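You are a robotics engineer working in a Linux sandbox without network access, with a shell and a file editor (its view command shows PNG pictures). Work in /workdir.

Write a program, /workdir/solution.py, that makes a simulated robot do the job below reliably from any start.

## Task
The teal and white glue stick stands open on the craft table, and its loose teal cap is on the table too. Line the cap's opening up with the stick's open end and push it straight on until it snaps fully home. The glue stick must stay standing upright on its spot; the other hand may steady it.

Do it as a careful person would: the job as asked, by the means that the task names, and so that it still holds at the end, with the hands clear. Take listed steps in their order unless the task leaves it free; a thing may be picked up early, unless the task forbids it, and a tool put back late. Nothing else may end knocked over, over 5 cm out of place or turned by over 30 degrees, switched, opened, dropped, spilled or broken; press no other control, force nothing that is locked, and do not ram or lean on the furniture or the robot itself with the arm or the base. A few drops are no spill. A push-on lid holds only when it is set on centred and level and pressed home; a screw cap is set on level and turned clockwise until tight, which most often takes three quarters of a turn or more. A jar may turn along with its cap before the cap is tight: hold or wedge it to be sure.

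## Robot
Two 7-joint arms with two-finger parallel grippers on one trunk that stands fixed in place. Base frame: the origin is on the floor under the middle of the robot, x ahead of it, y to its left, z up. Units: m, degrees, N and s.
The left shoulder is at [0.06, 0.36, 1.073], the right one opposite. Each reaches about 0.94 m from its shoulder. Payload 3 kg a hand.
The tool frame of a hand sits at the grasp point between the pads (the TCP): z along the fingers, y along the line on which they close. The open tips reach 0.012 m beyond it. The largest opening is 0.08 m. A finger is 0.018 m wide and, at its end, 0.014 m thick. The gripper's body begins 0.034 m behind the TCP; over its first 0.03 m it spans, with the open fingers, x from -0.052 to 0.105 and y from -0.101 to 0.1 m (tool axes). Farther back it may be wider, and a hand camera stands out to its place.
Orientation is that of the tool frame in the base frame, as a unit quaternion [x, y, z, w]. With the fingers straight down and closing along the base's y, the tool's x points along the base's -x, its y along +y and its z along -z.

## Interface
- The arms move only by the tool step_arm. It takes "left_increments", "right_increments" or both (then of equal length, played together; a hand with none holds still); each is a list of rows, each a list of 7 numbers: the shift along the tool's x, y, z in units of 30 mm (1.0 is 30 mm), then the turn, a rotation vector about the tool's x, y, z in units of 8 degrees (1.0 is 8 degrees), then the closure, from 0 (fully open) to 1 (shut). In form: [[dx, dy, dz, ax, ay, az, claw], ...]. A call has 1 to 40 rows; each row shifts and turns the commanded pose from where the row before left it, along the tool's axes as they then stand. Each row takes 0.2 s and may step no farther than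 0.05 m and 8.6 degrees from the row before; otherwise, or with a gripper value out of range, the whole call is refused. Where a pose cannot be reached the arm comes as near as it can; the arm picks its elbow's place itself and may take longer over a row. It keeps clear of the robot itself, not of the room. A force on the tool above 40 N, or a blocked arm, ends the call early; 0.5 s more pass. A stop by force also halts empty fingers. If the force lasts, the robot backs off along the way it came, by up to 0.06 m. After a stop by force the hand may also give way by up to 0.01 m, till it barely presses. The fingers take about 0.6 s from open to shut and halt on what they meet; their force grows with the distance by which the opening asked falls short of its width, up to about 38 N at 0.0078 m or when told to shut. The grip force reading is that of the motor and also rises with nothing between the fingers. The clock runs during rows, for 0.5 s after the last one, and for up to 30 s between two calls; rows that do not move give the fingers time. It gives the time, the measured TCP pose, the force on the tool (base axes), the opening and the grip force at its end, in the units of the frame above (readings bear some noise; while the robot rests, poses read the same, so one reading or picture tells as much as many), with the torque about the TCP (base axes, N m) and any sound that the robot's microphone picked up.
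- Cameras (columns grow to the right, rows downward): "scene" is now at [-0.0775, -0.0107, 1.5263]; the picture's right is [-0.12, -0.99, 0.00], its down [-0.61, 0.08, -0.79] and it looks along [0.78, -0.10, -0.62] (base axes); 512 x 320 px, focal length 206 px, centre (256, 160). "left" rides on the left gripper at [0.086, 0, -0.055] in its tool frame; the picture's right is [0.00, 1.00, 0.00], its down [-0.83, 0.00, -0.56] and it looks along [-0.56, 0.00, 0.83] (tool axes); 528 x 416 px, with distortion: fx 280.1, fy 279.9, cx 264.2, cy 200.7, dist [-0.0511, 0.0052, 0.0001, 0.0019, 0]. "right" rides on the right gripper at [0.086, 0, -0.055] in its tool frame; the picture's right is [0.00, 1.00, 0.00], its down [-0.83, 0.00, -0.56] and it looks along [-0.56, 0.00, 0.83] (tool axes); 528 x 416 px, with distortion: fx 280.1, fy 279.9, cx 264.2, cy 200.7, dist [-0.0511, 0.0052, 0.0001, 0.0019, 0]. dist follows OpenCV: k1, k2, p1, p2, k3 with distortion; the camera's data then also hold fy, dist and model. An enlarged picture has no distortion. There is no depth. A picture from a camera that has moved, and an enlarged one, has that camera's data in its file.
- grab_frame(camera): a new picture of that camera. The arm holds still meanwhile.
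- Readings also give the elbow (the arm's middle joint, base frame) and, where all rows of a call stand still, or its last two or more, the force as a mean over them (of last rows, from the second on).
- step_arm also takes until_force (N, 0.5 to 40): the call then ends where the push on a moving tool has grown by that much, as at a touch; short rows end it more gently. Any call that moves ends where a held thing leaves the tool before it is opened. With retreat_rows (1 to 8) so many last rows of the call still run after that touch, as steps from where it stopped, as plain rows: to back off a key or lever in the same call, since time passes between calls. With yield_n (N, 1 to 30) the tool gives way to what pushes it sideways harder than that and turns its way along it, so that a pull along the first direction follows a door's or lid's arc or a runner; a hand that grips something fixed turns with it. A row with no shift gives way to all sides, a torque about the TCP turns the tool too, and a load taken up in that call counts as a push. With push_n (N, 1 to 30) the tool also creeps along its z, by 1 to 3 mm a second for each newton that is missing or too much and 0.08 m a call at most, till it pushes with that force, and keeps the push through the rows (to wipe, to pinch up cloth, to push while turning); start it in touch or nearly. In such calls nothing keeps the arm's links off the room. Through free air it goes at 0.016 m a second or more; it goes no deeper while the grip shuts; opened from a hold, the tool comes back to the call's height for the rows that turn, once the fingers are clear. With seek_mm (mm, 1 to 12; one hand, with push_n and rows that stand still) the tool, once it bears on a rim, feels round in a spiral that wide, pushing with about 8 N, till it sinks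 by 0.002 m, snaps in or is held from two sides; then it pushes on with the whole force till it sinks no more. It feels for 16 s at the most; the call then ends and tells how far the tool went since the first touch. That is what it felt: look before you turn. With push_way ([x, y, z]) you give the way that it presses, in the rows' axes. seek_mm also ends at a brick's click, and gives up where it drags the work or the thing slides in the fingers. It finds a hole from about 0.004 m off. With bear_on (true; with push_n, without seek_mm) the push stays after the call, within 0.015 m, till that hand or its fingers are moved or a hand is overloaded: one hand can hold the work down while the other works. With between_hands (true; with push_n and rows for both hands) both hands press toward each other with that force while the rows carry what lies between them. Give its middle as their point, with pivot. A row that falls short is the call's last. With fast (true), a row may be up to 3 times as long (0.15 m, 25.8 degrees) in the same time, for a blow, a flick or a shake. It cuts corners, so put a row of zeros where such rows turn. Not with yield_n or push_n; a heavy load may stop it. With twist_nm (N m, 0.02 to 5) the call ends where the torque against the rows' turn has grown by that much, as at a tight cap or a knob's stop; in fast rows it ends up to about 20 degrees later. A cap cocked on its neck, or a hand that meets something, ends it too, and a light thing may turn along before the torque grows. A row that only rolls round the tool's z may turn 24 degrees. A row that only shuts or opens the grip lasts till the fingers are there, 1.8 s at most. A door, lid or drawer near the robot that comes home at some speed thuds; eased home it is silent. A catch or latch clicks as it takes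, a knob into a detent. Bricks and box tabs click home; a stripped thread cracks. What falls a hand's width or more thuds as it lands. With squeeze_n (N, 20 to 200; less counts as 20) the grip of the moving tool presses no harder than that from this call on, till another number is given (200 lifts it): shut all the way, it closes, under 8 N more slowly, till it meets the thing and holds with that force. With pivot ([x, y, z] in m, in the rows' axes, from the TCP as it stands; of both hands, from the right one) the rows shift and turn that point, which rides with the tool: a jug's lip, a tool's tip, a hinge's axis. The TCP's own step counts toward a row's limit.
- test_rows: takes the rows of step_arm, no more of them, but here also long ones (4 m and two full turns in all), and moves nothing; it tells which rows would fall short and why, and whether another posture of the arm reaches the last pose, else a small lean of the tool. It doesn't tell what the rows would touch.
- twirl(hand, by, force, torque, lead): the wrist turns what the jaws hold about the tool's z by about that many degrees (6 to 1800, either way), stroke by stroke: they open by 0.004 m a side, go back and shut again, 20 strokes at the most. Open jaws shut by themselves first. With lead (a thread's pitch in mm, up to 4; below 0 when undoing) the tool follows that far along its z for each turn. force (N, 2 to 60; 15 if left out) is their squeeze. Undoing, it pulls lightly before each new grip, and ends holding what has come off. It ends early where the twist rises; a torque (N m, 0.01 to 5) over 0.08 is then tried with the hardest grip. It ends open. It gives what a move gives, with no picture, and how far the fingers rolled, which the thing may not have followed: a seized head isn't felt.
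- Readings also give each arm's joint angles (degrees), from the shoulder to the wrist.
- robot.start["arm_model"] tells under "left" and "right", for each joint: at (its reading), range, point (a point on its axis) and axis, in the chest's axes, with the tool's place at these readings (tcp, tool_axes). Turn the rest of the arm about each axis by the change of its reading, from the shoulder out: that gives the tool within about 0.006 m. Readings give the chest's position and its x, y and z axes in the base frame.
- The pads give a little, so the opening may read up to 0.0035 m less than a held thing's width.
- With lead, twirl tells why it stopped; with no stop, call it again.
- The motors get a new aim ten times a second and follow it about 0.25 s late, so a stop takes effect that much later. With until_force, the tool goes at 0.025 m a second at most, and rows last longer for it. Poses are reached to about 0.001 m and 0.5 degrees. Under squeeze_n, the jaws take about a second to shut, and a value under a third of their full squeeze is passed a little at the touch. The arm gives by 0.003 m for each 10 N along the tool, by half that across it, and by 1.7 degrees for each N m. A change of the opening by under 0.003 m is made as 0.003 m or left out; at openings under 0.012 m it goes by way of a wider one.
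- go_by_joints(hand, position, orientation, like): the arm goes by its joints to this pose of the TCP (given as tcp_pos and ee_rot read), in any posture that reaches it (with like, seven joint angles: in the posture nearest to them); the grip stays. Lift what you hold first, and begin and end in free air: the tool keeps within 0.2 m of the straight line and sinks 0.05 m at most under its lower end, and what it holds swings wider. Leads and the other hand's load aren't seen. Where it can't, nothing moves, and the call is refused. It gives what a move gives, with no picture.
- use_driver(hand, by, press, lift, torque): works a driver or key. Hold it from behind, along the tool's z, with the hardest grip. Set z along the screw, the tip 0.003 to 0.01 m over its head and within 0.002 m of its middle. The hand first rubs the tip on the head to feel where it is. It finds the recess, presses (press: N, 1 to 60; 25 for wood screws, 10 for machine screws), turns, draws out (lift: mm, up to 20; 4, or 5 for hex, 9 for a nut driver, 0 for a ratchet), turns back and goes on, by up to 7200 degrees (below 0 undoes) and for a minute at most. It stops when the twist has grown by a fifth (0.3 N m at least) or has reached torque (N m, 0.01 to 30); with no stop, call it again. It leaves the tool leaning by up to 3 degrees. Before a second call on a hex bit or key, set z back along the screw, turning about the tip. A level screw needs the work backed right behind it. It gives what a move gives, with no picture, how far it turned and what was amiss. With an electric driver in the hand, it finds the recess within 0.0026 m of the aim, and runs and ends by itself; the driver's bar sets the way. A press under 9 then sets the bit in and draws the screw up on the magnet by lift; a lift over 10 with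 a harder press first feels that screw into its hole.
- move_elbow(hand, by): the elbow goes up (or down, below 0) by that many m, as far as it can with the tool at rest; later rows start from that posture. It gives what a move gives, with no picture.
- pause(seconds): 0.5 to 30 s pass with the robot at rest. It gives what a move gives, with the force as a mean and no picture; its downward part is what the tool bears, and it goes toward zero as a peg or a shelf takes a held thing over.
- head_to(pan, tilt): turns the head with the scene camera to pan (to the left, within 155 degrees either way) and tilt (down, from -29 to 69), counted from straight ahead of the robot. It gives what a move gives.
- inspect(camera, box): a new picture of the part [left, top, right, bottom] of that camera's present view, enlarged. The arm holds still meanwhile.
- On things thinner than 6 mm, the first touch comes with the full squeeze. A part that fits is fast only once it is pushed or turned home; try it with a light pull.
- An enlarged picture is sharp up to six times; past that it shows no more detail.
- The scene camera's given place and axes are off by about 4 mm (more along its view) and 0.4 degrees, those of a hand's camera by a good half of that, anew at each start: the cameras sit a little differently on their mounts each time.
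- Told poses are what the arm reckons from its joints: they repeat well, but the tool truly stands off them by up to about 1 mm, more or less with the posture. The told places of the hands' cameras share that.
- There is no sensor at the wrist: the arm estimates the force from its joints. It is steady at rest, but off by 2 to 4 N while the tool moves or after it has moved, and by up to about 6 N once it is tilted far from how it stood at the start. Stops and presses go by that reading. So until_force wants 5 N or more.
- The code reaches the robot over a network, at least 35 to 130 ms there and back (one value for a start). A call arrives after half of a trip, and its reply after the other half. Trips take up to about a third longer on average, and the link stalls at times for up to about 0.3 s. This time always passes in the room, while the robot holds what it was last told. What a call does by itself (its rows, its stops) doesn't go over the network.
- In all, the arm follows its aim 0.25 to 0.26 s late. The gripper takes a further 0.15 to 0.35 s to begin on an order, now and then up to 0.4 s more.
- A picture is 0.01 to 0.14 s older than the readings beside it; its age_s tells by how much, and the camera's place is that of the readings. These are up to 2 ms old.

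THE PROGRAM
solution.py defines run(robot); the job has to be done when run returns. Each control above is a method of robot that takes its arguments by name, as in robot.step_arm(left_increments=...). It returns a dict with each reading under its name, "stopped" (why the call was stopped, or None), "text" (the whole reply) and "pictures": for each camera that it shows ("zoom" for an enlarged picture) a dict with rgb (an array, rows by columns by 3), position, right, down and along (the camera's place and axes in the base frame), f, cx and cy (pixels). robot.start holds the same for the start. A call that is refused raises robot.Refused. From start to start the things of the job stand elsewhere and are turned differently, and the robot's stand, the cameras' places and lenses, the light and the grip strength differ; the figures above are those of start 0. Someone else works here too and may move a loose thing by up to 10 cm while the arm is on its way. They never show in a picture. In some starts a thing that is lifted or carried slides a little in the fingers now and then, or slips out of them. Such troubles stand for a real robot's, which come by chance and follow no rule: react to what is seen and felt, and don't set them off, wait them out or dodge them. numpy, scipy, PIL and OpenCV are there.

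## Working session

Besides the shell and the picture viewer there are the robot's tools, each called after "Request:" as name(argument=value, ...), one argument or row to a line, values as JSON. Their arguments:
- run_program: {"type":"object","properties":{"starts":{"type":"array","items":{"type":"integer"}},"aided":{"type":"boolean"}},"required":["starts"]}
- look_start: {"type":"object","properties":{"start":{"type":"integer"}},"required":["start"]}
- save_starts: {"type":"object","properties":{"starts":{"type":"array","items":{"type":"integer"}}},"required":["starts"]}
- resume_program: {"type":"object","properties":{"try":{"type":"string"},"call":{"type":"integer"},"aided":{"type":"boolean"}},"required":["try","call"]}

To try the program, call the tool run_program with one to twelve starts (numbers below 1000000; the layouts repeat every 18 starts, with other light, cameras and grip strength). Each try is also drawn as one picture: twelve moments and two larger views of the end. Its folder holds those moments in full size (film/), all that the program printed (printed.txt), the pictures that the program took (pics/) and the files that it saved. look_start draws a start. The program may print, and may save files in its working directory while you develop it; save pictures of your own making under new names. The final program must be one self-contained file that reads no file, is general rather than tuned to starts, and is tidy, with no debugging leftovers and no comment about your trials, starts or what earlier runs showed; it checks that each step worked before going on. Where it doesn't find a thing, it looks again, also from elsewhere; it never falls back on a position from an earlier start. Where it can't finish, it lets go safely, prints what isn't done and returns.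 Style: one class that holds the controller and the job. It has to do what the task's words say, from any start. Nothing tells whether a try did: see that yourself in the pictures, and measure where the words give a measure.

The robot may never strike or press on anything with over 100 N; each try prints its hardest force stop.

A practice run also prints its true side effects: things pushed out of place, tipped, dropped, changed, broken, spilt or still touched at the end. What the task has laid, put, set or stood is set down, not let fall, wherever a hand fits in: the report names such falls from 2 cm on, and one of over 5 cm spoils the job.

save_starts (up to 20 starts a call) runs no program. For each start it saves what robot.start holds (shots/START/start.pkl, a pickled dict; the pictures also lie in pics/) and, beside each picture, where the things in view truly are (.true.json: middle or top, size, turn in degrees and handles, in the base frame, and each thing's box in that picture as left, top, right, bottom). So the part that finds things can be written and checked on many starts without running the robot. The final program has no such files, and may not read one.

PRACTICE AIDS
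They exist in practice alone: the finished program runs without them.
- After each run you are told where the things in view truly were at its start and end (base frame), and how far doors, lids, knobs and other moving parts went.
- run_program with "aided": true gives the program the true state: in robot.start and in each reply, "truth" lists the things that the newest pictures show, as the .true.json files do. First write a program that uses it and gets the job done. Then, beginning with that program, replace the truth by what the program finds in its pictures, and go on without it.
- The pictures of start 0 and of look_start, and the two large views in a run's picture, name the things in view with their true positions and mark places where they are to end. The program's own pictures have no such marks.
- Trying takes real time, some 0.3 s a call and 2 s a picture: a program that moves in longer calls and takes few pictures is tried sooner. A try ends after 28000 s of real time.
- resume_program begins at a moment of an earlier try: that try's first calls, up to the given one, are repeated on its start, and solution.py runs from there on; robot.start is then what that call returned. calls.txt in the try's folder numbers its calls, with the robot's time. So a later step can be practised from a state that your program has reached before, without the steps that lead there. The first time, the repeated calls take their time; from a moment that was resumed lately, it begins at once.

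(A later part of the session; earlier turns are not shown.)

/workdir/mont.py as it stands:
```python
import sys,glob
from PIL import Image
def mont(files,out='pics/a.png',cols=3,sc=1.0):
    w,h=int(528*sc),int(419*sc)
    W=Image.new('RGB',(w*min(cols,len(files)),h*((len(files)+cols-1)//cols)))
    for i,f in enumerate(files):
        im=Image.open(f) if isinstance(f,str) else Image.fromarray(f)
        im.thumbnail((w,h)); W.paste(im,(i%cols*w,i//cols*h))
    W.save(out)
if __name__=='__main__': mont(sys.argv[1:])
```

```bash
cd /workdir; f=runs/006_start0/log.txt; head -26 $f | cut -c1-200; grep -E "RESULT|PRESS|sound|click" $f | cut -c1-220; grep "fit stick" $f | cut -c1-120; tail -9 $f | cut -c1-200
```

```text
survey [ 650.64 -118.18  760.  ] [778.36 -95.76 760.  ]
namespace(cost=np.float64(0.11707566681912321), hand='right', tilt=np.float64(10.0), take_yaw=np.float64(30.181753398665506), put_yaw=np.float64(22.248450714681056))
  #6 t=3.1 left [ 479.3  396.5 1040.1] F [-0.5, -0.9, 0.5] open 0.08 0.1  
  #7 t=6.1 right [ 717.2 -117.9  874.8] F [0.7, 1.6, -1.2] open 0.08 0.0  
    #8 fit cap [776.74 -95.96 758.96] axis [ 0.   -0.08 57.3 ] q 0.97 score 0.95
  #9 t=8.4 right [762.7 -91.3 875.8] F [-0.2, 2.6, -1.2] open 0.08 0.1  
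    #10 fit cap [779.8  -94.77 759.85] axis [-4.00e-02 -9.00e-02  5.73e+01] q 0.96 score 0.96
  #11 t=11.7 right [ 772.9 -107.   875.4] F [-1.3, 2.3, -0.8] open 0.08 0.1  
    #12 fit cap [774.6 -99.5 759.9] axis [-0.  -0.1 57.3] q 0.88 score 0.49
mount [-5.03  2.    0.95] [ 780.05 -100.17  760.52]
  #13 t=13.8 right [ 647.7 -118.9  875.9] F [-0.4, 0.3, -1.7] open 0.08 0.1  
    #14 fit stick [ 649.77 -119.34  761.17] axis [ 0.   -0.12 57.3 ] q 0.82 score 0.88
namespace(cost=np.float64(0.1111111111111111), hand='right', tilt=np.float64(10.0), take_yaw=np.float64(29.827775746609493), put_yaw=np.float64(22.181984745883838))
  #15 t=16.0 right [ 780.1 -100.4  810.4] F [-0.2, 3.2, -0.9] open 0.04 0.1  
    #16 fit cap [ 780.15 -100.07  760.73] axis [ 4.00e-02 -4.00e-02  5.73e+01] q 0.98 score 0.94
  #17 t=18.4 right [ 780.4 -100.2  779.8] F [-0.7, 1.5, -0.1] open 0.04 0.2 {'until_force': 8} 
  #18 t=20.5 right [ 780.4 -100.2  779.9] F [-0.8, 1.5, -0.1] open 0.02 30.4 {'squeeze_n': 30} 
    #19 fit cap [780.38 -99.93 760.76] axis [ 1.20e-01 -3.00e-02  5.73e+01] q 0.79 score 0.78
  #20 t=23.8 right [ 649.4 -119.5  877. ] F [2.0, 3.1, 0.6] open 0.02 30.3  
    #21 fit cap [ 649.24 -119.53  857.62] axis [ 0.55 -0.14 57.3 ] q 0.8 score 0.78
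    #22 fit stick [ 649.51 -119.29  761.17] axis [ 1.00e-02 -1.00e-01  5.73e+01] q 0.82 score 0.88
  #23 t=25.9 right [ 649.8 -119.6  854.9] F [-0.1, 1.4, 0.7] open 0.02 30.3  
  #24 t=26.9 right [ 649.8 -119.7  854.9] F [0.0, 1.4, 0.7] open 0.02 30.0  
  #25 t=27.9 right [ 649.9 -118.5  855. ] F [0.2, 1.0, -0.1] open 0.02 30.2  
  #26 t=28.8 right [ 649.8 -119.7  855. ] F [-0.3, 2.4, -0.3] open 0.02 30.3  
  #27 t=32.0 right [ 650.1 -119.2  846.3] F [-1.6, 2.1, -1.0] open 0.02 30.6 {'until_force': 5} 
RESULT (0, 0) before -0.05 -0.45 after 0.42 -0.1 depth 6.25 False
RESULT (0, 0.5) before 0.59 0.62 after 0.61 -0.15 depth 6.31 False
RESULT (0, -1) before -0.27 -1.06 after 0.08 -0.99 depth 0.54 True
RESULT (0, 1.6) before -0.35 1.66 after 0.21 1.43 depth 0.73 True
RESULT (-0.5, 0) before -0.61 0.06 after -0.06 -0.17 depth 0.73 True
RESULT (1, 0) before 0.38 0.11 after 0.79 0.05 depth 6.6 False
RESULT (-1.6, 0) before -1.2 -0.34 after -0.53 -0.29 depth 0.71 True
RESULT (0, 0) before -0.85 -0.46 after 0.35 -0.95 depth 0.58 True
PRESS -0.2 0.03 depth -1.22 aim -0.9 [-0.1, 0.3, -0.4]
PRESS -0.12 0.22 depth -0.12 aim 0.1 [-0.9, 0.6, -2.0]
PRESS -0.09 0.31 depth 0.58 aim 1.1 [-1.2, 0.5, -0.5]
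PRESS -0.05 0.41 depth 0.58 aim 2.1 [-0.7, 0.5, 1.7]
PRESS 0.23 0.29 depth 0.58 aim 3.1 [-0.7, 0.3, 4.1]
PRESS 0.65 0.01 depth 0.58 aim 4.1 [-0.4, 1.1, 6.0]
PRESS 0.54 0.27 depth 0.58 aim 5.1 [-1.1, 0.2, 7.8]
PRESS 0.28 0.16 depth 6.88 aim 6.1 [1.3, 2.5, 0.8]
PRESS 0.06 0.14 depth 7.68 aim 7.1 [0.6, 0.4, 1.5]
PRESS -0.2 0.03 depth 8.48 aim 8.1 [1.1, 0.3, 1.6]
PRESS 0.02 0.05 depth 8.78 aim 9.1 [1.0, 0.4, 3.0]
PRESS 0.02 0.05 depth 8.88 aim 10.1 [0.8, 0.4, 4.1]
PRESS 0.15 0.11 depth 8.88 aim 11.1 [0.6, 0.3, 5.8]
PRESS 0.01 0.27 depth 8.88 aim 12.1 [1.4, 0.1, 7.3]
PRESS 0.81 0.38 depth 9.08 aim 13.1 [0.2, -0.4, 8.6]
PRESS 0.94 0.44 depth 9.08 aim 14.1 [0.9, -1.1, 10.3]
PRESS 0.86 0.25 depth 9.08 aim 15.1 [0.7, 0.0, 11.9]
PRESS 0.84 0.47 depth 9.98 aim 16.1 [0.5, -1.6, 12.4]
PRESS 0.88 0.57 depth 9.98 aim 17.1 [-0.4, -2.2, 14.6]
PRESS 0.88 0.57 depth 9.98 aim 18.1 [-0.4, -0.7, 16.0]
PRESS 0.97 0.53 depth 9.98 aim 19.1 [-1.1, -0.9, 17.9]
PRESS 1.07 0.49 depth 9.98 aim 20.1 [-1.9, -1.3, 19.8]
PRESS 1.2 0.55 depth 9.98 aim 21.1 [-2.6, -1.6, 21.6]
PRESS 1.29 0.51 depth 9.98 aim 9.98 [-3.2, -1.9, 23.6]
    #14 fit stick [ 649.77 -119.34  761.17] axis [ 0.   -0.12 57.3 ] q 0.82 score 0.88
    #22 fit stick [ 649.51 -119.29  761.17] axis [ 1.00e-02 -1.00e-01  5.73e+01] q 0.82 score 0.88
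    #28 fit stick [ 649.91 -119.33  761.49] axis [-0.07 -0.16 57.3 ] q 0.62 score 0.48
    #31 fit stick [ 649.75 -119.05  761.01] axis [ 0.   -0.11 57.3 ] q 0.81 score 0.88
    #37 fit stick [ 649.81 -119.47  761.58] axis [-0.06 -0.11 57.3 ] q 0.6 score 0.49
    #40 fit stick [ 650.02 -119.21  761.46] axis [ 0.   -0.11 57.3 ] q 0.82 score 0.89
    #46 fit stick [ 650.02 -119.12  761.37] axis [-0.76 -0.46 57.29] q 0.6 score 0.57
    #49 fit stick [ 650.01 -119.02  761.21] axis [ 2.00e-02 -1.10e-01  5.73e+01] q 0.83 score 0.89
    #55 fit stick [ 650.2  -119.03  761.18] axis [-0.8  -0.46 57.29] q 0.66 score 0.58
    #58 fit stick [ 650.06 -119.02  761.22] axis [ 2.00e-02 -1.00e-01  5.73e+01] q 0.84 score 0.88
    #63 fit stick [ 649.78 -119.3   761.16] axis [-0.13 -0.21 57.3 ] q 0.63 score 0.56
    #66 fit stick [ 650.04 -119.16  761.3 ] axis [-4.00e-02 -1.10e-01  5.73e+01] q 0.82 score 0.88
    #72 fit stick [ 649.66 -118.94  761.5 ] axis [-4.00e-02 -1.50e-01  5.73e+01] q 0.61 score 0.48
    #75 fit stick [ 650.02 -119.07  761.08] axis [ 1.00e-02 -1.00e-01  5.73e+01] q 0.82 score 0.89
    #81 fit stick [ 649.77 -119.22  761.49] axis [-5.00e-02 -1.50e-01  5.73e+01] q 0.62 score 0.56
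    #84 fit stick [ 649.88 -119.04  761.26] axis [ 2.00e-02 -9.00e-02  5.73e+01] q 0.83 score 0.89
    #90 fit stick [ 650.03 -118.89  761.11] axis [-0.62 -0.43 57.3 ] q 0.58 score 0.57
    #93 fit stick [ 649.73 -119.06  761.36] axis [ 1.00e-02 -1.00e-01  5.73e+01] q 0.81 score 0.89
    #119 fit stick [ 650.19 -118.56  761.74] axis [-4.00e-02 -1.50e-01  5.73e+01] q 0.62 score 0.41
    #125 fit stick [ 650.54 -118.55  761.75] axis [-3.00e-02 -2.20e-01  5.73e+01] q 0.65 score 0.5
PRESS 1.29 0.51 depth 9.98 aim 9.98 [-3.2, -1.9, 23.6]
    #119 fit stick [ 650.19 -118.56  761.74] axis [-4.00e-02 -1.50e-01  5.73e+01] q 0.62 score 0.41
    #120 fit cap [ 650.88 -118.36  823.4 ] axis [ 0.16 -0.09 57.3 ] q 0.75 score 0.75
  #121 t=145.1 right [ 650.9 -118.4  842.7] F [-2.8, -1.7, 23.2] open 0.02 30.2  
  #122 t=147.4 right [ 651.9 -118.2  842.4] F [0.6, 0.7, -1.7] open 0.04 0.1  
  #123 t=149.2 right [ 649.  -118.5  870.3] F [2.0, 3.2, 0.5] open 0.04 0.0  
  #124 t=150.7 right [ 635.8 -125.5  892.1] F [1.5, 1.8, -0.2] open 0.04 0.0  
    #125 fit stick [ 650.54 -118.55  761.75] axis [-3.00e-02 -2.20e-01  5.73e+01] q 0.65 score 0.5
    #126 fit cap [ 651.11 -118.36  823.52] axis [ 0.09 -0.07 57.3 ] q 0.87 score 0.91
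```

```bash
cd /workdir; sed -n '/#1[01][0-9] t=/p' runs/006_start0/log.txt | cut -c1-200 | sed -n 8,14p; ls runs/006_start0/pics/*zoom.png | tail -12 | tr '\n' ' '; python3 mont.py $(ls runs/006_start0/pics/*zoom.png | tail -8 | sed -n '1p;3p;4p;5p;6p;8p')
```

```text
  #107 t=130.8 right [ 650.  -119.2  843.7] F [0.6, 0.3, 5.8] open 0.02 30.1  
  #108 t=132.0 right [ 649.8 -119.1  843.7] F [1.4, 0.1, 7.3] open 0.02 30.4  
  #109 t=133.2 right [ 650.5 -118.7  843.5] F [0.2, -0.4, 8.6] open 0.02 30.5  
  #110 t=134.3 right [ 650.6 -118.6  843.5] F [0.9, -1.1, 10.3] open 0.02 30.4  
  #111 t=135.5 right [ 650.6 -118.8  843.5] F [0.7, 0.0, 11.9] open 0.02 30.3  
  #112 t=136.7 right [ 650.5 -118.6  842.6] F [0.5, -1.6, 12.4] open 0.02 30.3  {'heard': 'snap'}
  #113 t=137.9 right [ 650.5 -118.5  842.6] F [-0.4, -2.2, 14.6] open 0.02 30.8  
runs/006_start0/pics/088_zoom.png runs/006_start0/pics/089_zoom.png runs/006_start0/pics/097_zoom.png runs/006_start0/pics/099_zoom.png runs/006_start0/pics/100_zoom.png runs/006_start0/pics/107_zoom.png runs/006_start0/pics/110_zoom.png runs/006_start0/pics/111_zoom.png runs/006_start0/pics/141_zoom.png runs/006_start0/pics/142_zoom.png runs/006_start0/pics/148_zoom.png runs/006_start0/pics/149_zoom.png 
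```

View /workdir/pics/a.png

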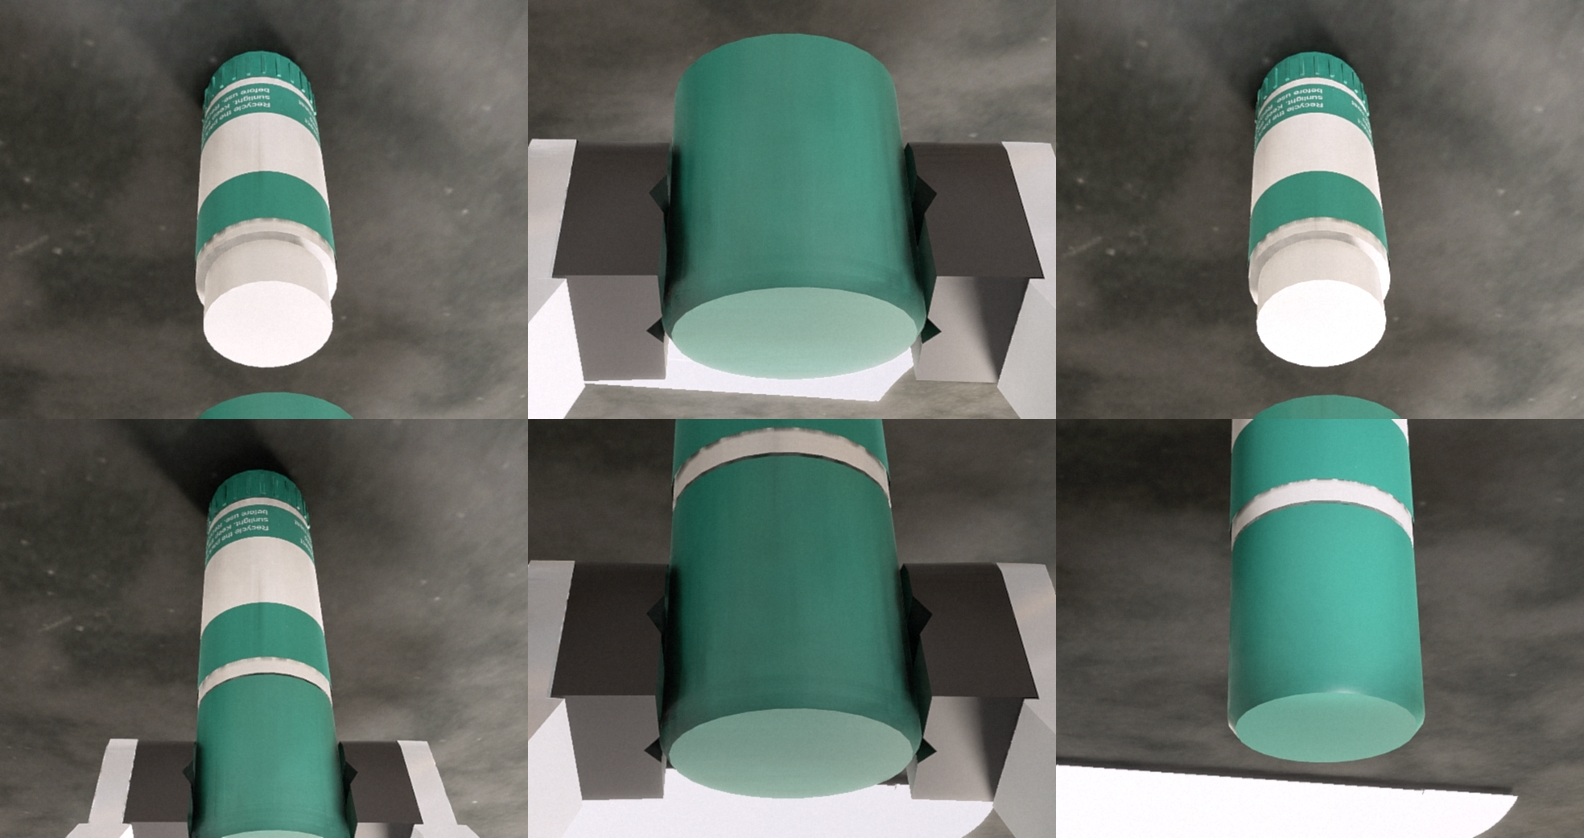

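```bash
cd /workdir && ls && cat core.py
```

```text
core.py
dev_col.py
dev_det.py
dev_dims.py
dev_dims2.py
dev_fit.py
dev_grid.py
dev_lamp.py
devtail.py
exp1.py
fits.pkl
mont.py
pics
runs
shots
solution.py
start0
vis.py
xlib.py
"""Picks up the loose cap and presses it onto the standing glue stick."""
from types import SimpleNamespace

import cv2
import numpy as np
from scipy import ndimage
from scipy.spatial.transform import Rotation

UP = np.array([0.0, 0.0, 1.0])
HANDS = ("left", "right")

# Turned profiles, from the foot up: radius, height, colour of the face that follows.
TEAL, WHITE, CREASE = 0, 1, 2
STICK = np.array([
    (0.0124, 0.0000, TEAL), (0.0128, 0.0122, WHITE), (0.01285, 0.0149, TEAL),
    (0.01285, 0.0262, WHITE), (0.01285, 0.0458, TEAL), (0.01285, 0.0600, WHITE),
    (0.0125, 0.0620, WHITE), (0.0109, 0.0620, WHITE), (0.01083, 0.0720, WHITE), (0.0, 0.0720, WHITE)])
CAP = np.array([(0.01256, 0.0, TEAL), (0.01256, 0.0246, TEAL), (0.01154, 0.026, TEAL), (0.0, 0.026, TEAL)])
RADIUS, STICK_HEIGHT, NECK_LENGTH, CAP_HEIGHT = 0.0125, 0.072, 0.010, 0.026
TABLE_HEIGHT = 0.76     # nominal; measured again in every close look

# The hand, in its tool frame. Boxes are (low corner, high corner).
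CAMERA_AT = np.array([0.086, 0.0, -0.055])
CAMERA_AXES = np.array([[0.0, -0.827, -0.563], [1.0, 0.0, 0.0], [0.0, -0.563, 0.827]])
HAND_BOXES = np.array([
    [(-0.024, -0.104, -0.060), (0.024, 0.104, -0.034)],     # body, front
    [(-0.032, -0.104, -0.130), (0.032, 0.104, -0.060)],     # body, rear
    [(-0.052, -0.017, -0.082), (-0.028, 0.017, -0.043)],    # box on the back
    [(0.073, -0.013, -0.084), (0.110, 0.013, -0.049)],      # camera
    [(0.030, -0.006, -0.100), (0.085, 0.006, -0.068)],      # camera strut
    [(-0.011, -0.048, -0.034), (0.011, 0.048, -0.012)],     # finger roots, half open
    [(-0.009, -0.036, -0.012), (0.009, 0.036, 0.012)]])     # finger tips, half open
WRIST_BEHIND, WRIST_ASIDE, ARM_LENGTH = 0.207, 0.088, 0.719
OPEN, HALF_OPEN, SHUT = 0.0, 0.48, 1.0
GRIP_FORCE = 30
GRIP_HEIGHT = 0.019     # of the TCP over the cap's rim
TRAVEL_HEIGHT = 0.115   # of the TCP over the table; a held cap clears the stick


class GlueStickCapper:
    """Controller and job. A hand's pose is (position, yaw, tilt): the jaws always close
    level, yaw is the heading away from the camera and tilt swings the fingers that way."""

    def __init__(self, robot):
        self.robot = robot
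        self.state = robot.start
        chest = np.array(robot.start["chest position"])
        self.shoulder = {h: chest + robot.start["arm_model"][h]["point"][1] for h in HANDS}
        self.aim = {h: self.tool(h) for h in HANDS}
        self.yaw = {h: 0.0 for h in HANDS}
        self.tilt = {h: 0.0 for h in HANDS}
        self.claw = {h: OPEN for h in HANDS}
        self.mount = {h: np.zeros(3) for h in HANDS + ("scene",)}
        self.white = {c: self.white_balance(p["rgb"]) for c, p in robot.start["pictures"].items()}
        self.table = TABLE_HEIGHT
        self.stick = None
        self.cap = None
        self.grip = None

    # ---------------------------------------------------------------- geometry

    @staticmethod
    def unit(v):
        return v / np.maximum(np.linalg.norm(v, axis=-1, keepdims=True), 1e-12)

    @staticmethod
    def frame(yaw, tilt):
        return Rotation.from_euler("ZY", [yaw, 180 - tilt], degrees=True).as_matrix()

    def basis(self, axis):
        first = self.unit(np.cross(axis, np.eye(3)[np.argmin(np.abs(axis))]))
        return np.column_stack([first, np.cross(axis, first), axis])

    def bearing(self, hand, point):
        way = point - self.shoulder[hand]
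        return np.degrees(np.arctan2(way[1], way[0]))

    def slack(self, hand, position, axes):
        """How much farther the arm could stretch than this pose needs."""
        way = self.shoulder[hand] - position + WRIST_BEHIND * axes[:, 2]
        along = way @ axes[:, 2]
        return ARM_LENGTH - np.hypot(along, np.linalg.norm(way - along * axes[:, 2]) - WRIST_ASIDE)

    def clearance(self, position, axes):
        """The gap between the stick and a hand that comes straight down to this pose."""
        heights = np.arange(STICK_HEIGHT - RADIUS / 2, -0.06, -0.005)
        column = (self.stick + np.outer(heights, UP) - position) @ axes
        outside = np.maximum(HAND_BOXES[:, :1] - column, column - HAND_BOXES[:, 1:]).clip(0)
        return np.linalg.norm(outside, axis=2).min() - RADIUS

    # ------------------------------------------------------------------ motion

    def tool(self, hand):
        return (np.array(self.state[f"{hand}_tcp_pos"]),
                Rotation.from_quat(self.state[f"{hand}_ee_rot"]).as_matrix())

    def rows(self, hand, poses):
        position, axes = self.aim[hand]
        rows = []
        for next_position, next_axes in poses:
            turn = Rotation.from_matrix(axes.T @ next_axes).as_rotvec(degrees=True)
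            rows.append(np.r_[(next_position - position) @ axes / 0.03, turn / 8, self.claw[hand]].tolist())
            position, axes = next_position, next_axes
        return rows

    def path(self, hand, waypoints, step, turn=7.0):
        """Poses through the waypoints, drawn in toward the shoulder where they are out of reach."""
        position, yaw, tilt = self.aim[hand][0], self.yaw[hand], self.tilt[hand]
        poses = []
        for goal, goal_yaw, goal_tilt in waypoints:
            count = int(np.ceil(max(np.linalg.norm(goal - position) / step,
                                    np.hypot(goal_yaw - yaw, goal_tilt - tilt) / turn, 1e-6)))
            for share in np.arange(1, count + 1) / count:
                axes = self.frame(yaw + share * (goal_yaw - yaw), tilt + share * (goal_tilt - tilt))
                point = position + share * (goal - position)
                if share < 1:
                    short = max(0.0, 0.005 - self.slack(hand, point, axes))
                    point = point + 1.2 * short * self.unit((self.shoulder[hand] - point) * [1, 1, 0])
                poses.append((point, axes))
            position, yaw, tilt = goal, goal_yaw, goal_tilt
        return poses

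    def play(self, hand, poses, **options):
        """Runs the poses; returns why the arm stopped early, or None."""
        for first in range(0, len(poses), 40):
            part = poses[first:first + 40]
            self.state = self.robot.step_arm(**{f"{hand}_increments": self.rows(hand, part)}, **options)
            self.aim[hand] = part[-1]
            position, axes = self.tool(hand)
            if self.state["stopped"] or np.linalg.norm(position - part[-1][0]) > 0.012:
                self.resume_from(hand, position, axes, part)
                return self.state["stopped"] or "the arm fell short"
        return None

    def resume_from(self, hand, position, axes, poses):
        """Takes the pose where the arm stopped as the one that later rows start from."""
        angles = [Rotation.from_matrix(axes.T @ planned).magnitude() for _, planned in poses]
        if max(angles) < np.radians(1.5):
            axes = poses[-1][1]
        self.aim[hand] = position, axes
        heading = np.degrees(np.arctan2(-axes[0, 1], axes[1, 1]))
        straight_out = self.bearing(hand, position) + (45 if hand == "right" else -45)
        self.yaw[hand] = straight_out + (heading - straight_out + 180) % 360 - 180
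        self.tilt[hand] = np.degrees(np.arctan2(-axes[2, 0], -axes[2, 2]))

    def move(self, hand, *waypoints, step=0.035, **options):
        poses = self.path(hand, waypoints, step)
        self.yaw[hand], self.tilt[hand] = waypoints[-1][1:]
        return self.play(hand, poses + poses[-1:], **options)

    def shift(self, hand, by, **options):
        return self.move(hand, (self.aim[hand][0] + by, self.yaw[hand], self.tilt[hand]), **options)

    def travel(self, hand, position, yaw, tilt, step=0.035):
        """Goes up, over and down to a pose, passing above the stick."""
        here, lowest = self.aim[hand][0], self.table + TRAVEL_HEIGHT
        waypoints = [(position, yaw, tilt)]
        if position[2] < lowest - 1e-3:
            waypoints.insert(0, (np.r_[position[:2], lowest], yaw, tilt))
        if here[2] < lowest - 1e-3:
            waypoints.insert(0, (np.r_[here[:2], lowest], self.yaw[hand], self.tilt[hand]))
        stopped = self.move(hand, *waypoints, step=step)
        if stopped:
            raise RuntimeError(f"the {hand} hand was stopped on its way: {stopped}")

    def set_claw(self, hand, closure, **options):
        self.claw[hand] = closure
        self.play(hand, [self.aim[hand]] * 4, **options)

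    def park(self, hand):
        spot = self.shoulder[hand] * [1, 1.1, 0] + [0.42, 0, self.table + 0.28]
        if np.linalg.norm(self.aim[hand][0] - spot) > 0.02:
            self.travel(hand, spot, 0.0, 0.0)

    # ---------------------------------------------------------------- pictures

    @staticmethod
    def white_balance(rgb):
        pixels = rgb[::3, ::3].reshape(-1, 3).astype(np.float32)
        ratios = pixels / np.maximum(pixels[:, 1:2], 1)
        grey = (np.abs(ratios - 1) < 0.25).all(1) & (pixels[:, 1] > 20) & (pixels[:, 1] < 130)
        return np.median(ratios[grey], 0) if grey.any() else np.ones(3, np.float32)

    def view(self, camera, picture):
        axes = Rotation.from_matrix(np.column_stack([picture[k] for k in ("right", "down", "along")])).as_matrix()
        image = picture["rgb"].astype(np.float32) / self.white[camera]
        red, green, blue = np.moveaxis(cv2.GaussianBlur(image, (0, 0), 0.6), 2, 0)
        depth = (green - red) / (green + 12)
        hue = (blue - red) / np.maximum(green - red, 1)
        teal = ((depth - 0.12) / 0.2).clip(0, 1) * ((0.5 - np.abs(hue - 0.95)) / 0.15).clip(0, 1)
        return SimpleNamespace(
            camera=camera, eye=np.array(picture["position"]) + axes @ self.mount[camera], axes=axes,
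            focal=np.array([picture["f"], picture.get("fy", picture["f"])]),
            centre=np.array([picture["cx"], picture["cy"]]) - 0.5, size=np.array(image.shape[1::-1]),
            dist=np.array(picture.get("dist", np.zeros(5)), float), image=image, teal=teal)

    def wide(self, camera):
        return self.view(camera, self.robot.grab_frame(camera=camera)["pictures"][camera])

    def lens(self, camera):
        """The camera as it stands now, without taking a picture."""
        if camera not in HANDS:
            return self.wide(camera)
        lens = self.view(camera, self.robot.start["pictures"][camera])
        position, axes = self.tool(camera)
        lens.axes = axes @ CAMERA_AXES
        lens.eye = position + axes @ CAMERA_AT + lens.axes @ self.mount[camera]
        return lens

    def zoom(self, camera, points, margin):
        """An enlarged picture of the points and a margin round them; None if they are out of view."""
        lens = self.lens(camera)
        pixels = self.project(lens, points)
        pad = margin * lens.focal[0] / np.linalg.norm(points.mean(0) - lens.eye)
        half = np.maximum(np.ptp(pixels, axis=0) / 2 + pad, lens.size / 12)
        middle = (pixels.min(0) + pixels.max(0)) / 2
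        if (middle < 5).any() or (middle > lens.size - 5).any():
            return None
        box = np.r_[(middle - half).clip(0), np.minimum(middle + half, lens.size)].round().astype(int)
        return self.view(camera, self.robot.inspect(camera=camera, box=box.tolist())["pictures"]["zoom"])

    @staticmethod
    def project(view, points):
        local = (points - view.eye) @ view.axes
        x, y = np.moveaxis(local[..., :2] / np.maximum(local[..., 2:], 1e-3), -1, 0)
        k1, k2, p1, p2, k3 = view.dist
        r2 = np.minimum(x * x + y * y, 3.0)
        scale = 1 + r2 * (k1 + r2 * (k2 + r2 * k3))
        return view.centre + view.focal * np.stack([x * scale + 2 * p1 * x * y + p2 * (r2 + 2 * x * x),
                                                    y * scale + 2 * p2 * x * y + p1 * (r2 + 2 * y * y)], -1)

    @staticmethod
    def ray(view, pixel):
        """The line of sight through a pixel, one unit long along the camera's axis."""
        flat = ((pixel - view.centre) / view.focal).reshape(1, 1, 2)
        return view.axes @ np.r_[cv2.undistortPoints(flat, np.eye(3), view.dist).ravel(), 1.0]

    def at_height(self, view, pixel, height):
        ray = self.ray(view, pixel)
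        return view.eye + ray * (height - view.eye[2]) / min(ray[2], -1e-3)

    @staticmethod
    def sample(image, pixels):
        pixels = pixels.astype(np.float32)
        return cv2.remap(image, pixels[..., 0], pixels[..., 1], cv2.INTER_LINEAR, borderMode=cv2.BORDER_REPLICATE)

    # ------------------------------------------------ matching shapes to pictures

    def rings(self, shape, foot, axis):
        angles = np.linspace(0, 2 * np.pi, 24, endpoint=False)
        circle = np.column_stack([np.cos(angles), np.sin(angles)]) @ self.basis(axis)[:, :2].T
        return foot + shape[:, 0, None, None] * circle + shape[:, 1, None, None] * axis

    def match(self, view, shape, foot, axis, span):
        """Slides the shape's colour pattern over the picture by up to span metres.
        Returns the best score (1 is perfect) and the pixel that the foot moves to."""
        rings = self.project(view, self.rings(shape, foot, axis))
        per_metre = view.focal[0] / max((foot - view.eye) @ view.axes[:, 2], 0.03)
        border, slide = max(2, int(0.003 * per_metre)), max(2, int(span * per_metre))
        corner = np.floor(rings.min((0, 1))).astype(int) - border
        size = np.ceil(rings.max((0, 1))).astype(int) + border + 1 - corner
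        if size.max() > 3 * view.size.max():
            return 0.0, self.project(view, foot)
        fine = int(np.ceil(60 / (2 * RADIUS * per_metre)))
        canvas = np.zeros((size[1] * fine, size[0] * fine, 3), np.uint8)
        for i in range(len(shape) - 1):
            corners = (rings[i:i + 2].reshape(-1, 2) - corner + 0.5) * fine - 0.5
            paint = (1, 0, 1) if shape[i, 2] == TEAL else (0, 1, 1)
            cv2.fillConvexPoly(canvas, cv2.convexHull((corners * 16).astype(np.int32)), paint, shift=4)
        teal, white, body = cv2.split(cv2.resize(canvas.astype(np.float32), size.tolist(), interpolation=cv2.INTER_AREA))
        rest = (cv2.dilate(body, np.ones((2 * border + 1,) * 2, np.uint8)) - teal).clip(0)

        def mean_under(image, mask):
            window = cv2.warpAffine(image, np.c_[np.eye(2), slide - corner], (size + 2 * slide).tolist())
            return cv2.matchTemplate(window, mask ** 2 / max((mask ** 2).sum(), 1), cv2.TM_CCORR)

        scores = mean_under(view.teal, teal) - mean_under(view.teal, rest)
        if white.any():
            red = np.ascontiguousarray(view.image[..., 0])
            scores *= (2.5 - 2.5 * mean_under(red, teal) / (mean_under(red, white) + 1)).clip(0, 1)
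        _, score, _, best = cv2.minMaxLoc(scores)
        return score, self.project(view, foot) + best - slide

    @staticmethod
    def pierces(shape, eye, points):
        """Whether the lines of sight through the points cut the body (all in the body's frame)."""
< truncated lines 307-333 >
... = radius[i] * out + height[i] * UP, np.cross(UP, out)
            sight = self.unit(eye - ring)
            below, above = [(sight * (s[1] * out - s[0] * UP)).sum(1) for s in slope[i:i + 2]]
            down, up = -slope[i, 0] * out - slope[i, 1] * UP, slope[i + 1, 0] * out + slope[i + 1, 1] * UP
            free = ~self.pierces(shape, eye, ring)
            add(ring, tangents, down, colour[i], (below > 0) & (above < 0) & free)
            add(ring, tangents, up, colour[i + 1], (below < 0) & (above > 0) & free)
            if colour[i] != colour[i + 1]:
                facing = (below > 0.3 * np.hypot(sight[:, 0], sight[:, 1])) & (above > 0)
                add(ring, tangents, down if colour[i] == TEAL else up, TEAL, facing)
            elif radius[i + 1] == 0:
                add(ring, tangents, up, CREASE, (below > 0) & (above > 0.1))
            length, distance = height[i + 1] - height[i], np.hypot(eye[0], eye[1])
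            if length > 0.003 and distance > 1.5 * radius[i]:
                share = np.arange(0.0008, length - 0.0005, 0.0008)[:, None] / length
                for side in (-1, 1):
                    angle = np.arctan2(eye[1], eye[0]) + side * np.arccos(radius[i] / distance)
                    flank = np.array([np.cos(angle), np.sin(angle), 0])
                    line = (radius[i] + share * (radius[i + 1] - radius[i])) * flank + (height[i] + share * length) * UP
                    add(line, UP, -flank, colour[i + 1], ~self.pierces(shape, eye, line))
        return [np.concatenate(part) for part in zip(*edges)]

    def find_edges(self, view, shape, foot, axes, reach):
        """Looks for each edge of the shape within reach pixels across it."""
        points, tangents, inward, kind = self.outline(shape, (view.eye - foot) @ axes)
        pixels = self.project(view, foot + points @ axes.T)
        along = self.unit(self.project(view, foot + (points + 1e-4 * tangents) @ axes.T) - pixels)
        across = along[:, ::-1] * [-1, 1]
        step = self.project(view, foot + (points + 1e-4 * inward) @ axes.T) - pixels
        across *= np.sign((step * across).sum(1, keepdims=True))
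        shown = ((pixels > 4) & (pixels < view.size - 5)).all(1)
        if shown.sum() < 30:
            return None
        points, pixels, along, across, kind = (a[shown] for a in (points, pixels, along, across, kind[:, None]))
        offsets = np.arange(-reach - 4, reach + 4.1, 0.5)
        lines = pixels[:, None] + offsets[:, None] * across[:, None]
        profiles = np.mean([self.sample(view.image, lines + k * along[:, None]) for k in range(-2, 3)], 0)
        change = 2 * ndimage.gaussian_filter1d(profiles, 2.0, axis=1, order=1)[:, 7:-7]
        offsets, strength = offsets[7:-7], np.linalg.norm(change, axis=2)
        fitting = np.select([kind == TEAL, kind == WHITE],
                            [2 * (change[..., 1] - change[..., 0]), change.sum(2) / 1.7], strength)
        merit = np.minimum(fitting, 12) * (1 - 0.5 * (offsets / reach) ** 2) + 0.1 * fitting
        peak = (strength[:, 1:-1] >= strength[:, 2:]) & (strength[:, 1:-1] >= strength[:, :-2])
        row, best = np.arange(len(points)), np.where(peak, merit[:, 1:-1], -1).argmax(1) + 1
        before, top, after = (strength[row, best + k] for k in (-1, 0, 1))
        offset = offsets[best] + 0.25 * (before - after) / np.minimum(before - 2 * top + after, -1e-6)
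        found = peak[row, best - 1] & (fitting[row, best] > 3)
        if found.sum() < 30:
            return None
        return SimpleNamespace(points=points[found], pixels=(pixels + offset[:, None] * across)[found],
                               across=across[found], weight=np.minimum(top[found] / 15, 1), sought=len(points))

    def fit(self, view, shape, foot, axis, lean=0.004, height=0.02, reaches=(12, 8, 5, 3, 2)):
        """Moves the shape onto the picture's edges. lean (radians) and height (m) say how far its
        axis and its height may be off. The result's quality is the share of edges that agree."""
        axes = self.basis(axis)
        firmness = np.diag(1 / np.array([0.02, 0.02, height, lean, lean]) ** 2)
        total = np.zeros(5)
        for reach in reaches:
            edges = self.find_edges(view, shape, foot, axes, reach)
            if edges is None:
                return SimpleNamespace(foot=foot, axis=axis, quality=0.0)

            def turned(x):
                return Rotation.from_rotvec(axes[:, :2] @ x[3:]).as_matrix() @ axes

            def misses(x):
                pixels = self.project(view, foot + x[:3] + edges.points @ turned(x).T)
                return ((pixels - edges.pixels) * edges.across).sum(1)

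            x = np.zeros(5)
            miss = misses(x)
            slopes = np.column_stack([(misses(d) - miss) / 1e-5 for d in np.eye(5) * 1e-5])
            for scale in reach / np.array([1, 2, 4, 4, 4]):
                weight = edges.weight / (1 + ((miss + slopes @ x) / scale) ** 2) / 4
                x = -np.linalg.solve(slopes.T @ (weight[:, None] * slopes) + firmness,
                                     slopes.T @ (weight * miss) + firmness @ total)
            quality = (np.abs(misses(x)) < 1.2).sum() / edges.sought
            foot, axes, total = foot + x[:3], turned(x), total + x
        return SimpleNamespace(foot=foot, axis=axes[:, 2], quality=quality)

    def locate(self, view, shape, foot, axis, span, **freedom):
        """The shape's pose in a picture, from a guess that is up to span metres off."""
        score, pixel = self.match(view, shape, foot, axis, span)
        foot = view.eye + self.ray(view, pixel) * ((foot - view.eye) @ view.axes[:, 2])
        found = self.fit(view, shape, foot, axis, **freedom)
        found.score = score
        return found

    def measure(self, camera, shape, foot, axis, span=0.01, **freedom):
        view = self.zoom(camera, self.rings(shape, foot, axis).reshape(-1, 3), span)
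        if view is None:
            return SimpleNamespace(foot=foot, axis=axis, quality=0.0, score=0.0, view=None)
        found = self.locate(view, shape, foot, axis, span, **freedom)
        found.view = view
        return found

    # -------------------------------------------------------------- the search

    def candidates(self, view, shape, heights):
        """Places on the table where the picture has the shape's colours, as (score, foot)."""
        count, _, stats, middles = cv2.connectedComponentsWithStats((view.teal > 0.5).astype(np.uint8))
        found = []
        for label in range(1, count):
            for height in heights:
                point = self.at_height(view, middles[label], self.table + height)
                near = min(np.linalg.norm((point - self.shoulder[h])[:2]) for h in HANDS) < 0.97
                area = stats[label, cv2.CC_STAT_AREA] * ((point - view.eye) @ view.axes[:, 2] / view.focal[0]) ** 2
                if near and 4e-5 < area < 4e-3:
                    score, pixel = self.match(view, shape, point - height * UP, UP, 0.01)
                    found.append((score, self.at_height(view, pixel, self.table)))
        return found

    def confirm(self, views, shape, heights, hidden=lambda view, foot: False):
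        """The foot of the likeliest candidate that still has the shape when enlarged."""
        ranked = [(score - 0.25 * (view.camera == "scene"), view, foot) for view in views
                  for score, foot in self.candidates(view, shape, heights) if score > 0.3 and not hidden(view, foot)]
        for _, view, foot in sorted(ranked, key=lambda entry: -entry[0])[:4]:
            close = self.zoom(view.camera, self.rings(shape, foot, UP).reshape(-1, 3), 0.015)
            if close is not None:
                score, pixel = self.match(close, shape, foot, UP, 0.012)
                if score > 0.55:
                    return self.at_height(close, pixel, self.table)
        return None

    def shows_stick(self, view, foot):
        """Whether what looks like a cap at this foot is a part of the stick."""
        if self.stick is None:
            return False
        sight = self.unit(foot + CAP_HEIGHT / 2 * UP - view.eye)
        column = self.stick + np.outer(np.arange(0, STICK_HEIGHT, 0.004), UP) - view.eye
        return np.linalg.norm(np.cross(column, sight), axis=1).min() < 1.15 * RADIUS

    def lookouts(self):
        """Yields the cameras worth a picture, moving them to new places each time."""
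        yield HANDS + ("scene",)
        for ahead, inward, yaw in ((0.50, 0.28, 0), (0.56, 0.0, 25), (0.52, 0.05, -35), (0.36, 0.25, 0)):
            for hand, other, side in (("right", "left", -1), ("left", "right", 1)):
                self.park(other)
                spot = self.shoulder[hand] * [1, 1, 0] + [ahead, -side * inward, self.table + 0.24]
                self.travel(hand, spot, -side * yaw, 0.0)
                yield (hand,)

    def survey(self):
        """Finds the stick and the cap to within a centimetre or so."""
        self.stick = cap = None
        for cameras in self.lookouts():
            views = [self.wide(camera) for camera in cameras]
            if self.stick is None:
                self.stick = self.confirm(views, STICK, (0.008, 0.02, 0.035, 0.053))
            if cap is None and self.stick is not None:
                cap = self.confirm(views, CAP, (CAP_HEIGHT / 2,), self.shows_stick)
            if cap is not None:
                self.cap = SimpleNamespace(foot=cap, axis=UP)
                return
        raise RuntimeError("the stick was not found standing" if self.stick is None else "the cap was not found")

    # ------------------------------------------------------------- close looks

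    def look_from(self, hand, point, yaw, tilt):
        """Takes the hand's camera close to a point, with the fingers above the stick's height."""
        axes = self.frame(yaw, tilt)
        sight = axes @ CAMERA_AXES @ self.unit(np.array([0, -0.12, 1]))
        position = point - axes @ CAMERA_AT
        distance = max(0.14, (self.table + TRAVEL_HEIGHT - position[2]) / -sight[2])
        position = position - distance * sight
        while self.slack(hand, position, axes) < 0.012:
            position = position + 0.005 * self.unit((self.shoulder[hand] - position) * [1, 1, 0])
        self.travel(hand, position, yaw, tilt)

    def study_cap(self, hand):
        """Measures the cap from three sides, which also shows how the camera sits on the hand."""
        sightings = []
        ahead = self.bearing(hand, self.cap.foot)
        for turn, tilt in ((0, 30.0), (-40, 10.0), (40, 10.0)):
            self.look_from(hand, self.cap.foot + CAP_HEIGHT / 2 * self.cap.axis, ahead + turn, tilt)
            found = self.measure(hand, CAP, self.cap.foot, self.cap.axis, span=0.02)
            if found.quality < 0.5:
                raise RuntimeError("the cap is not where it was seen")
            self.cap = found
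            sightings.append(found)
        model = np.vstack([np.c_[np.eye(3), -s.view.axes] for s in sightings])
        seen = np.concatenate([s.foot for s in sightings])
        doubt = np.c_[np.zeros((3, 3)), 0.1 * np.eye(3)]
        solution = np.linalg.lstsq(np.vstack([model, doubt]), np.r_[seen, -0.1 * self.mount[hand]], rcond=None)[0]
        if np.abs(model @ solution - seen).max() > 0.002:
            raise RuntimeError("the cap moved between two looks")
        self.mount[hand] = self.mount[hand] + solution[3:]
        self.cap = SimpleNamespace(foot=solution[:3], axis=UP)
        self.table = solution[2]
        self.stick[2] = self.table

    def study_stick(self, hand):
        self.look_from(hand, self.stick + STICK_HEIGHT / 2 * UP, self.bearing(hand, self.stick), 15.0)
        found = self.measure(hand, STICK, self.stick, UP, span=0.02)
        if found.quality < 0.4:
            raise RuntimeError("the stick is not where it was seen")
        self.stick = found.foot

    # ---------------------------------------------------------------- planning

    def best_yaw(self, hand, position, tilt, beside_stick=False):
        """The least awkward heading for a hand at this position and tilt, as (cost, yaw)."""
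        ahead, options = self.bearing(hand, position), [(np.inf, 0.0)]
        for turn in np.arange(-100, 191, 10) * (1 if hand == "right" else -1):
            axes = self.frame(ahead + turn, tilt)
            slack = min(self.slack(hand, position + lift * UP, axes) for lift in (0, 0.05))
            gap = self.clearance(position, axes) if beside_stick else 1.0
            if slack > 0.006 and gap > 0.003:
                cost = abs(turn) / 90 + max(0, 1 - slack / 0.03) ** 2 * 3 + max(0, 1 - gap / 0.02) ** 2 * 6
                options.append((cost, ahead + turn))
        return min(options)

    def plan(self, hands):
        plans = []
        grip = self.cap.foot + GRIP_HEIGHT * UP
        for hand in hands:
            for tilt in np.arange(-45.0, 31, 5):
                take, take_yaw = self.best_yaw(hand, grip, tilt, beside_stick=True)
                put, put_yaw = self.best_yaw(hand, self.stick + (STICK_HEIGHT - NECK_LENGTH + GRIP_HEIGHT) * UP, tilt)
                plans.append(SimpleNamespace(cost=take + put + abs(tilt - 10) / 20, hand=hand, tilt=tilt, take_yaw=take_yaw, put_yaw=put_yaw))
        return min(plans, key=lambda plan: plan.cost)

    # ----------------------------------------------------------------- the job

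    def holds_cap(self, hand):
        return self.claw[hand] == SHUT and 0.019 < self.state[f"{hand}_opening"] < 0.029

    def held_cap(self, hand):
        """Measures the cap between the fingers and remembers how it sits there."""
        if not self.holds_cap(hand):
            raise RuntimeError("the cap is no longer between the fingers")
        position, axes = self.tool(hand)
        found = self.measure(hand, CAP, position + axes @ self.grip.foot, axes @ self.grip.axis, span=0.004, lean=0.2)
        if found.quality < 0.4:
            raise RuntimeError("the cap cannot be made out between the fingers")
        self.grip = SimpleNamespace(foot=(found.foot - position) @ axes, axis=found.axis @ axes)
        return found

    def pick_up(self, hand, yaw, tilt):
        self.claw[hand] = HALF_OPEN
        self.travel(hand, self.cap.foot + 0.05 * UP, yaw, tilt)
        found = self.measure(hand, CAP, self.cap.foot, self.cap.axis)
        if found.quality < 0.5 or np.linalg.norm(found.foot - self.cap.foot) > 0.004:
            raise RuntimeError("the cap is not where it was seen")
        if self.shift(hand, found.foot + GRIP_HEIGHT * UP - self.tool(hand)[0], step=0.005, until_force=8):
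            raise RuntimeError("the hand met something on its way down to the cap")
        self.set_claw(hand, SHUT, squeeze_n=GRIP_FORCE)
        position, axes = self.tool(hand)
        self.grip = SimpleNamespace(foot=(found.foot - position) @ axes, axis=found.axis @ axes)
        self.held_cap(hand)


def run(robot):
    GlueStickCapper(robot)
```

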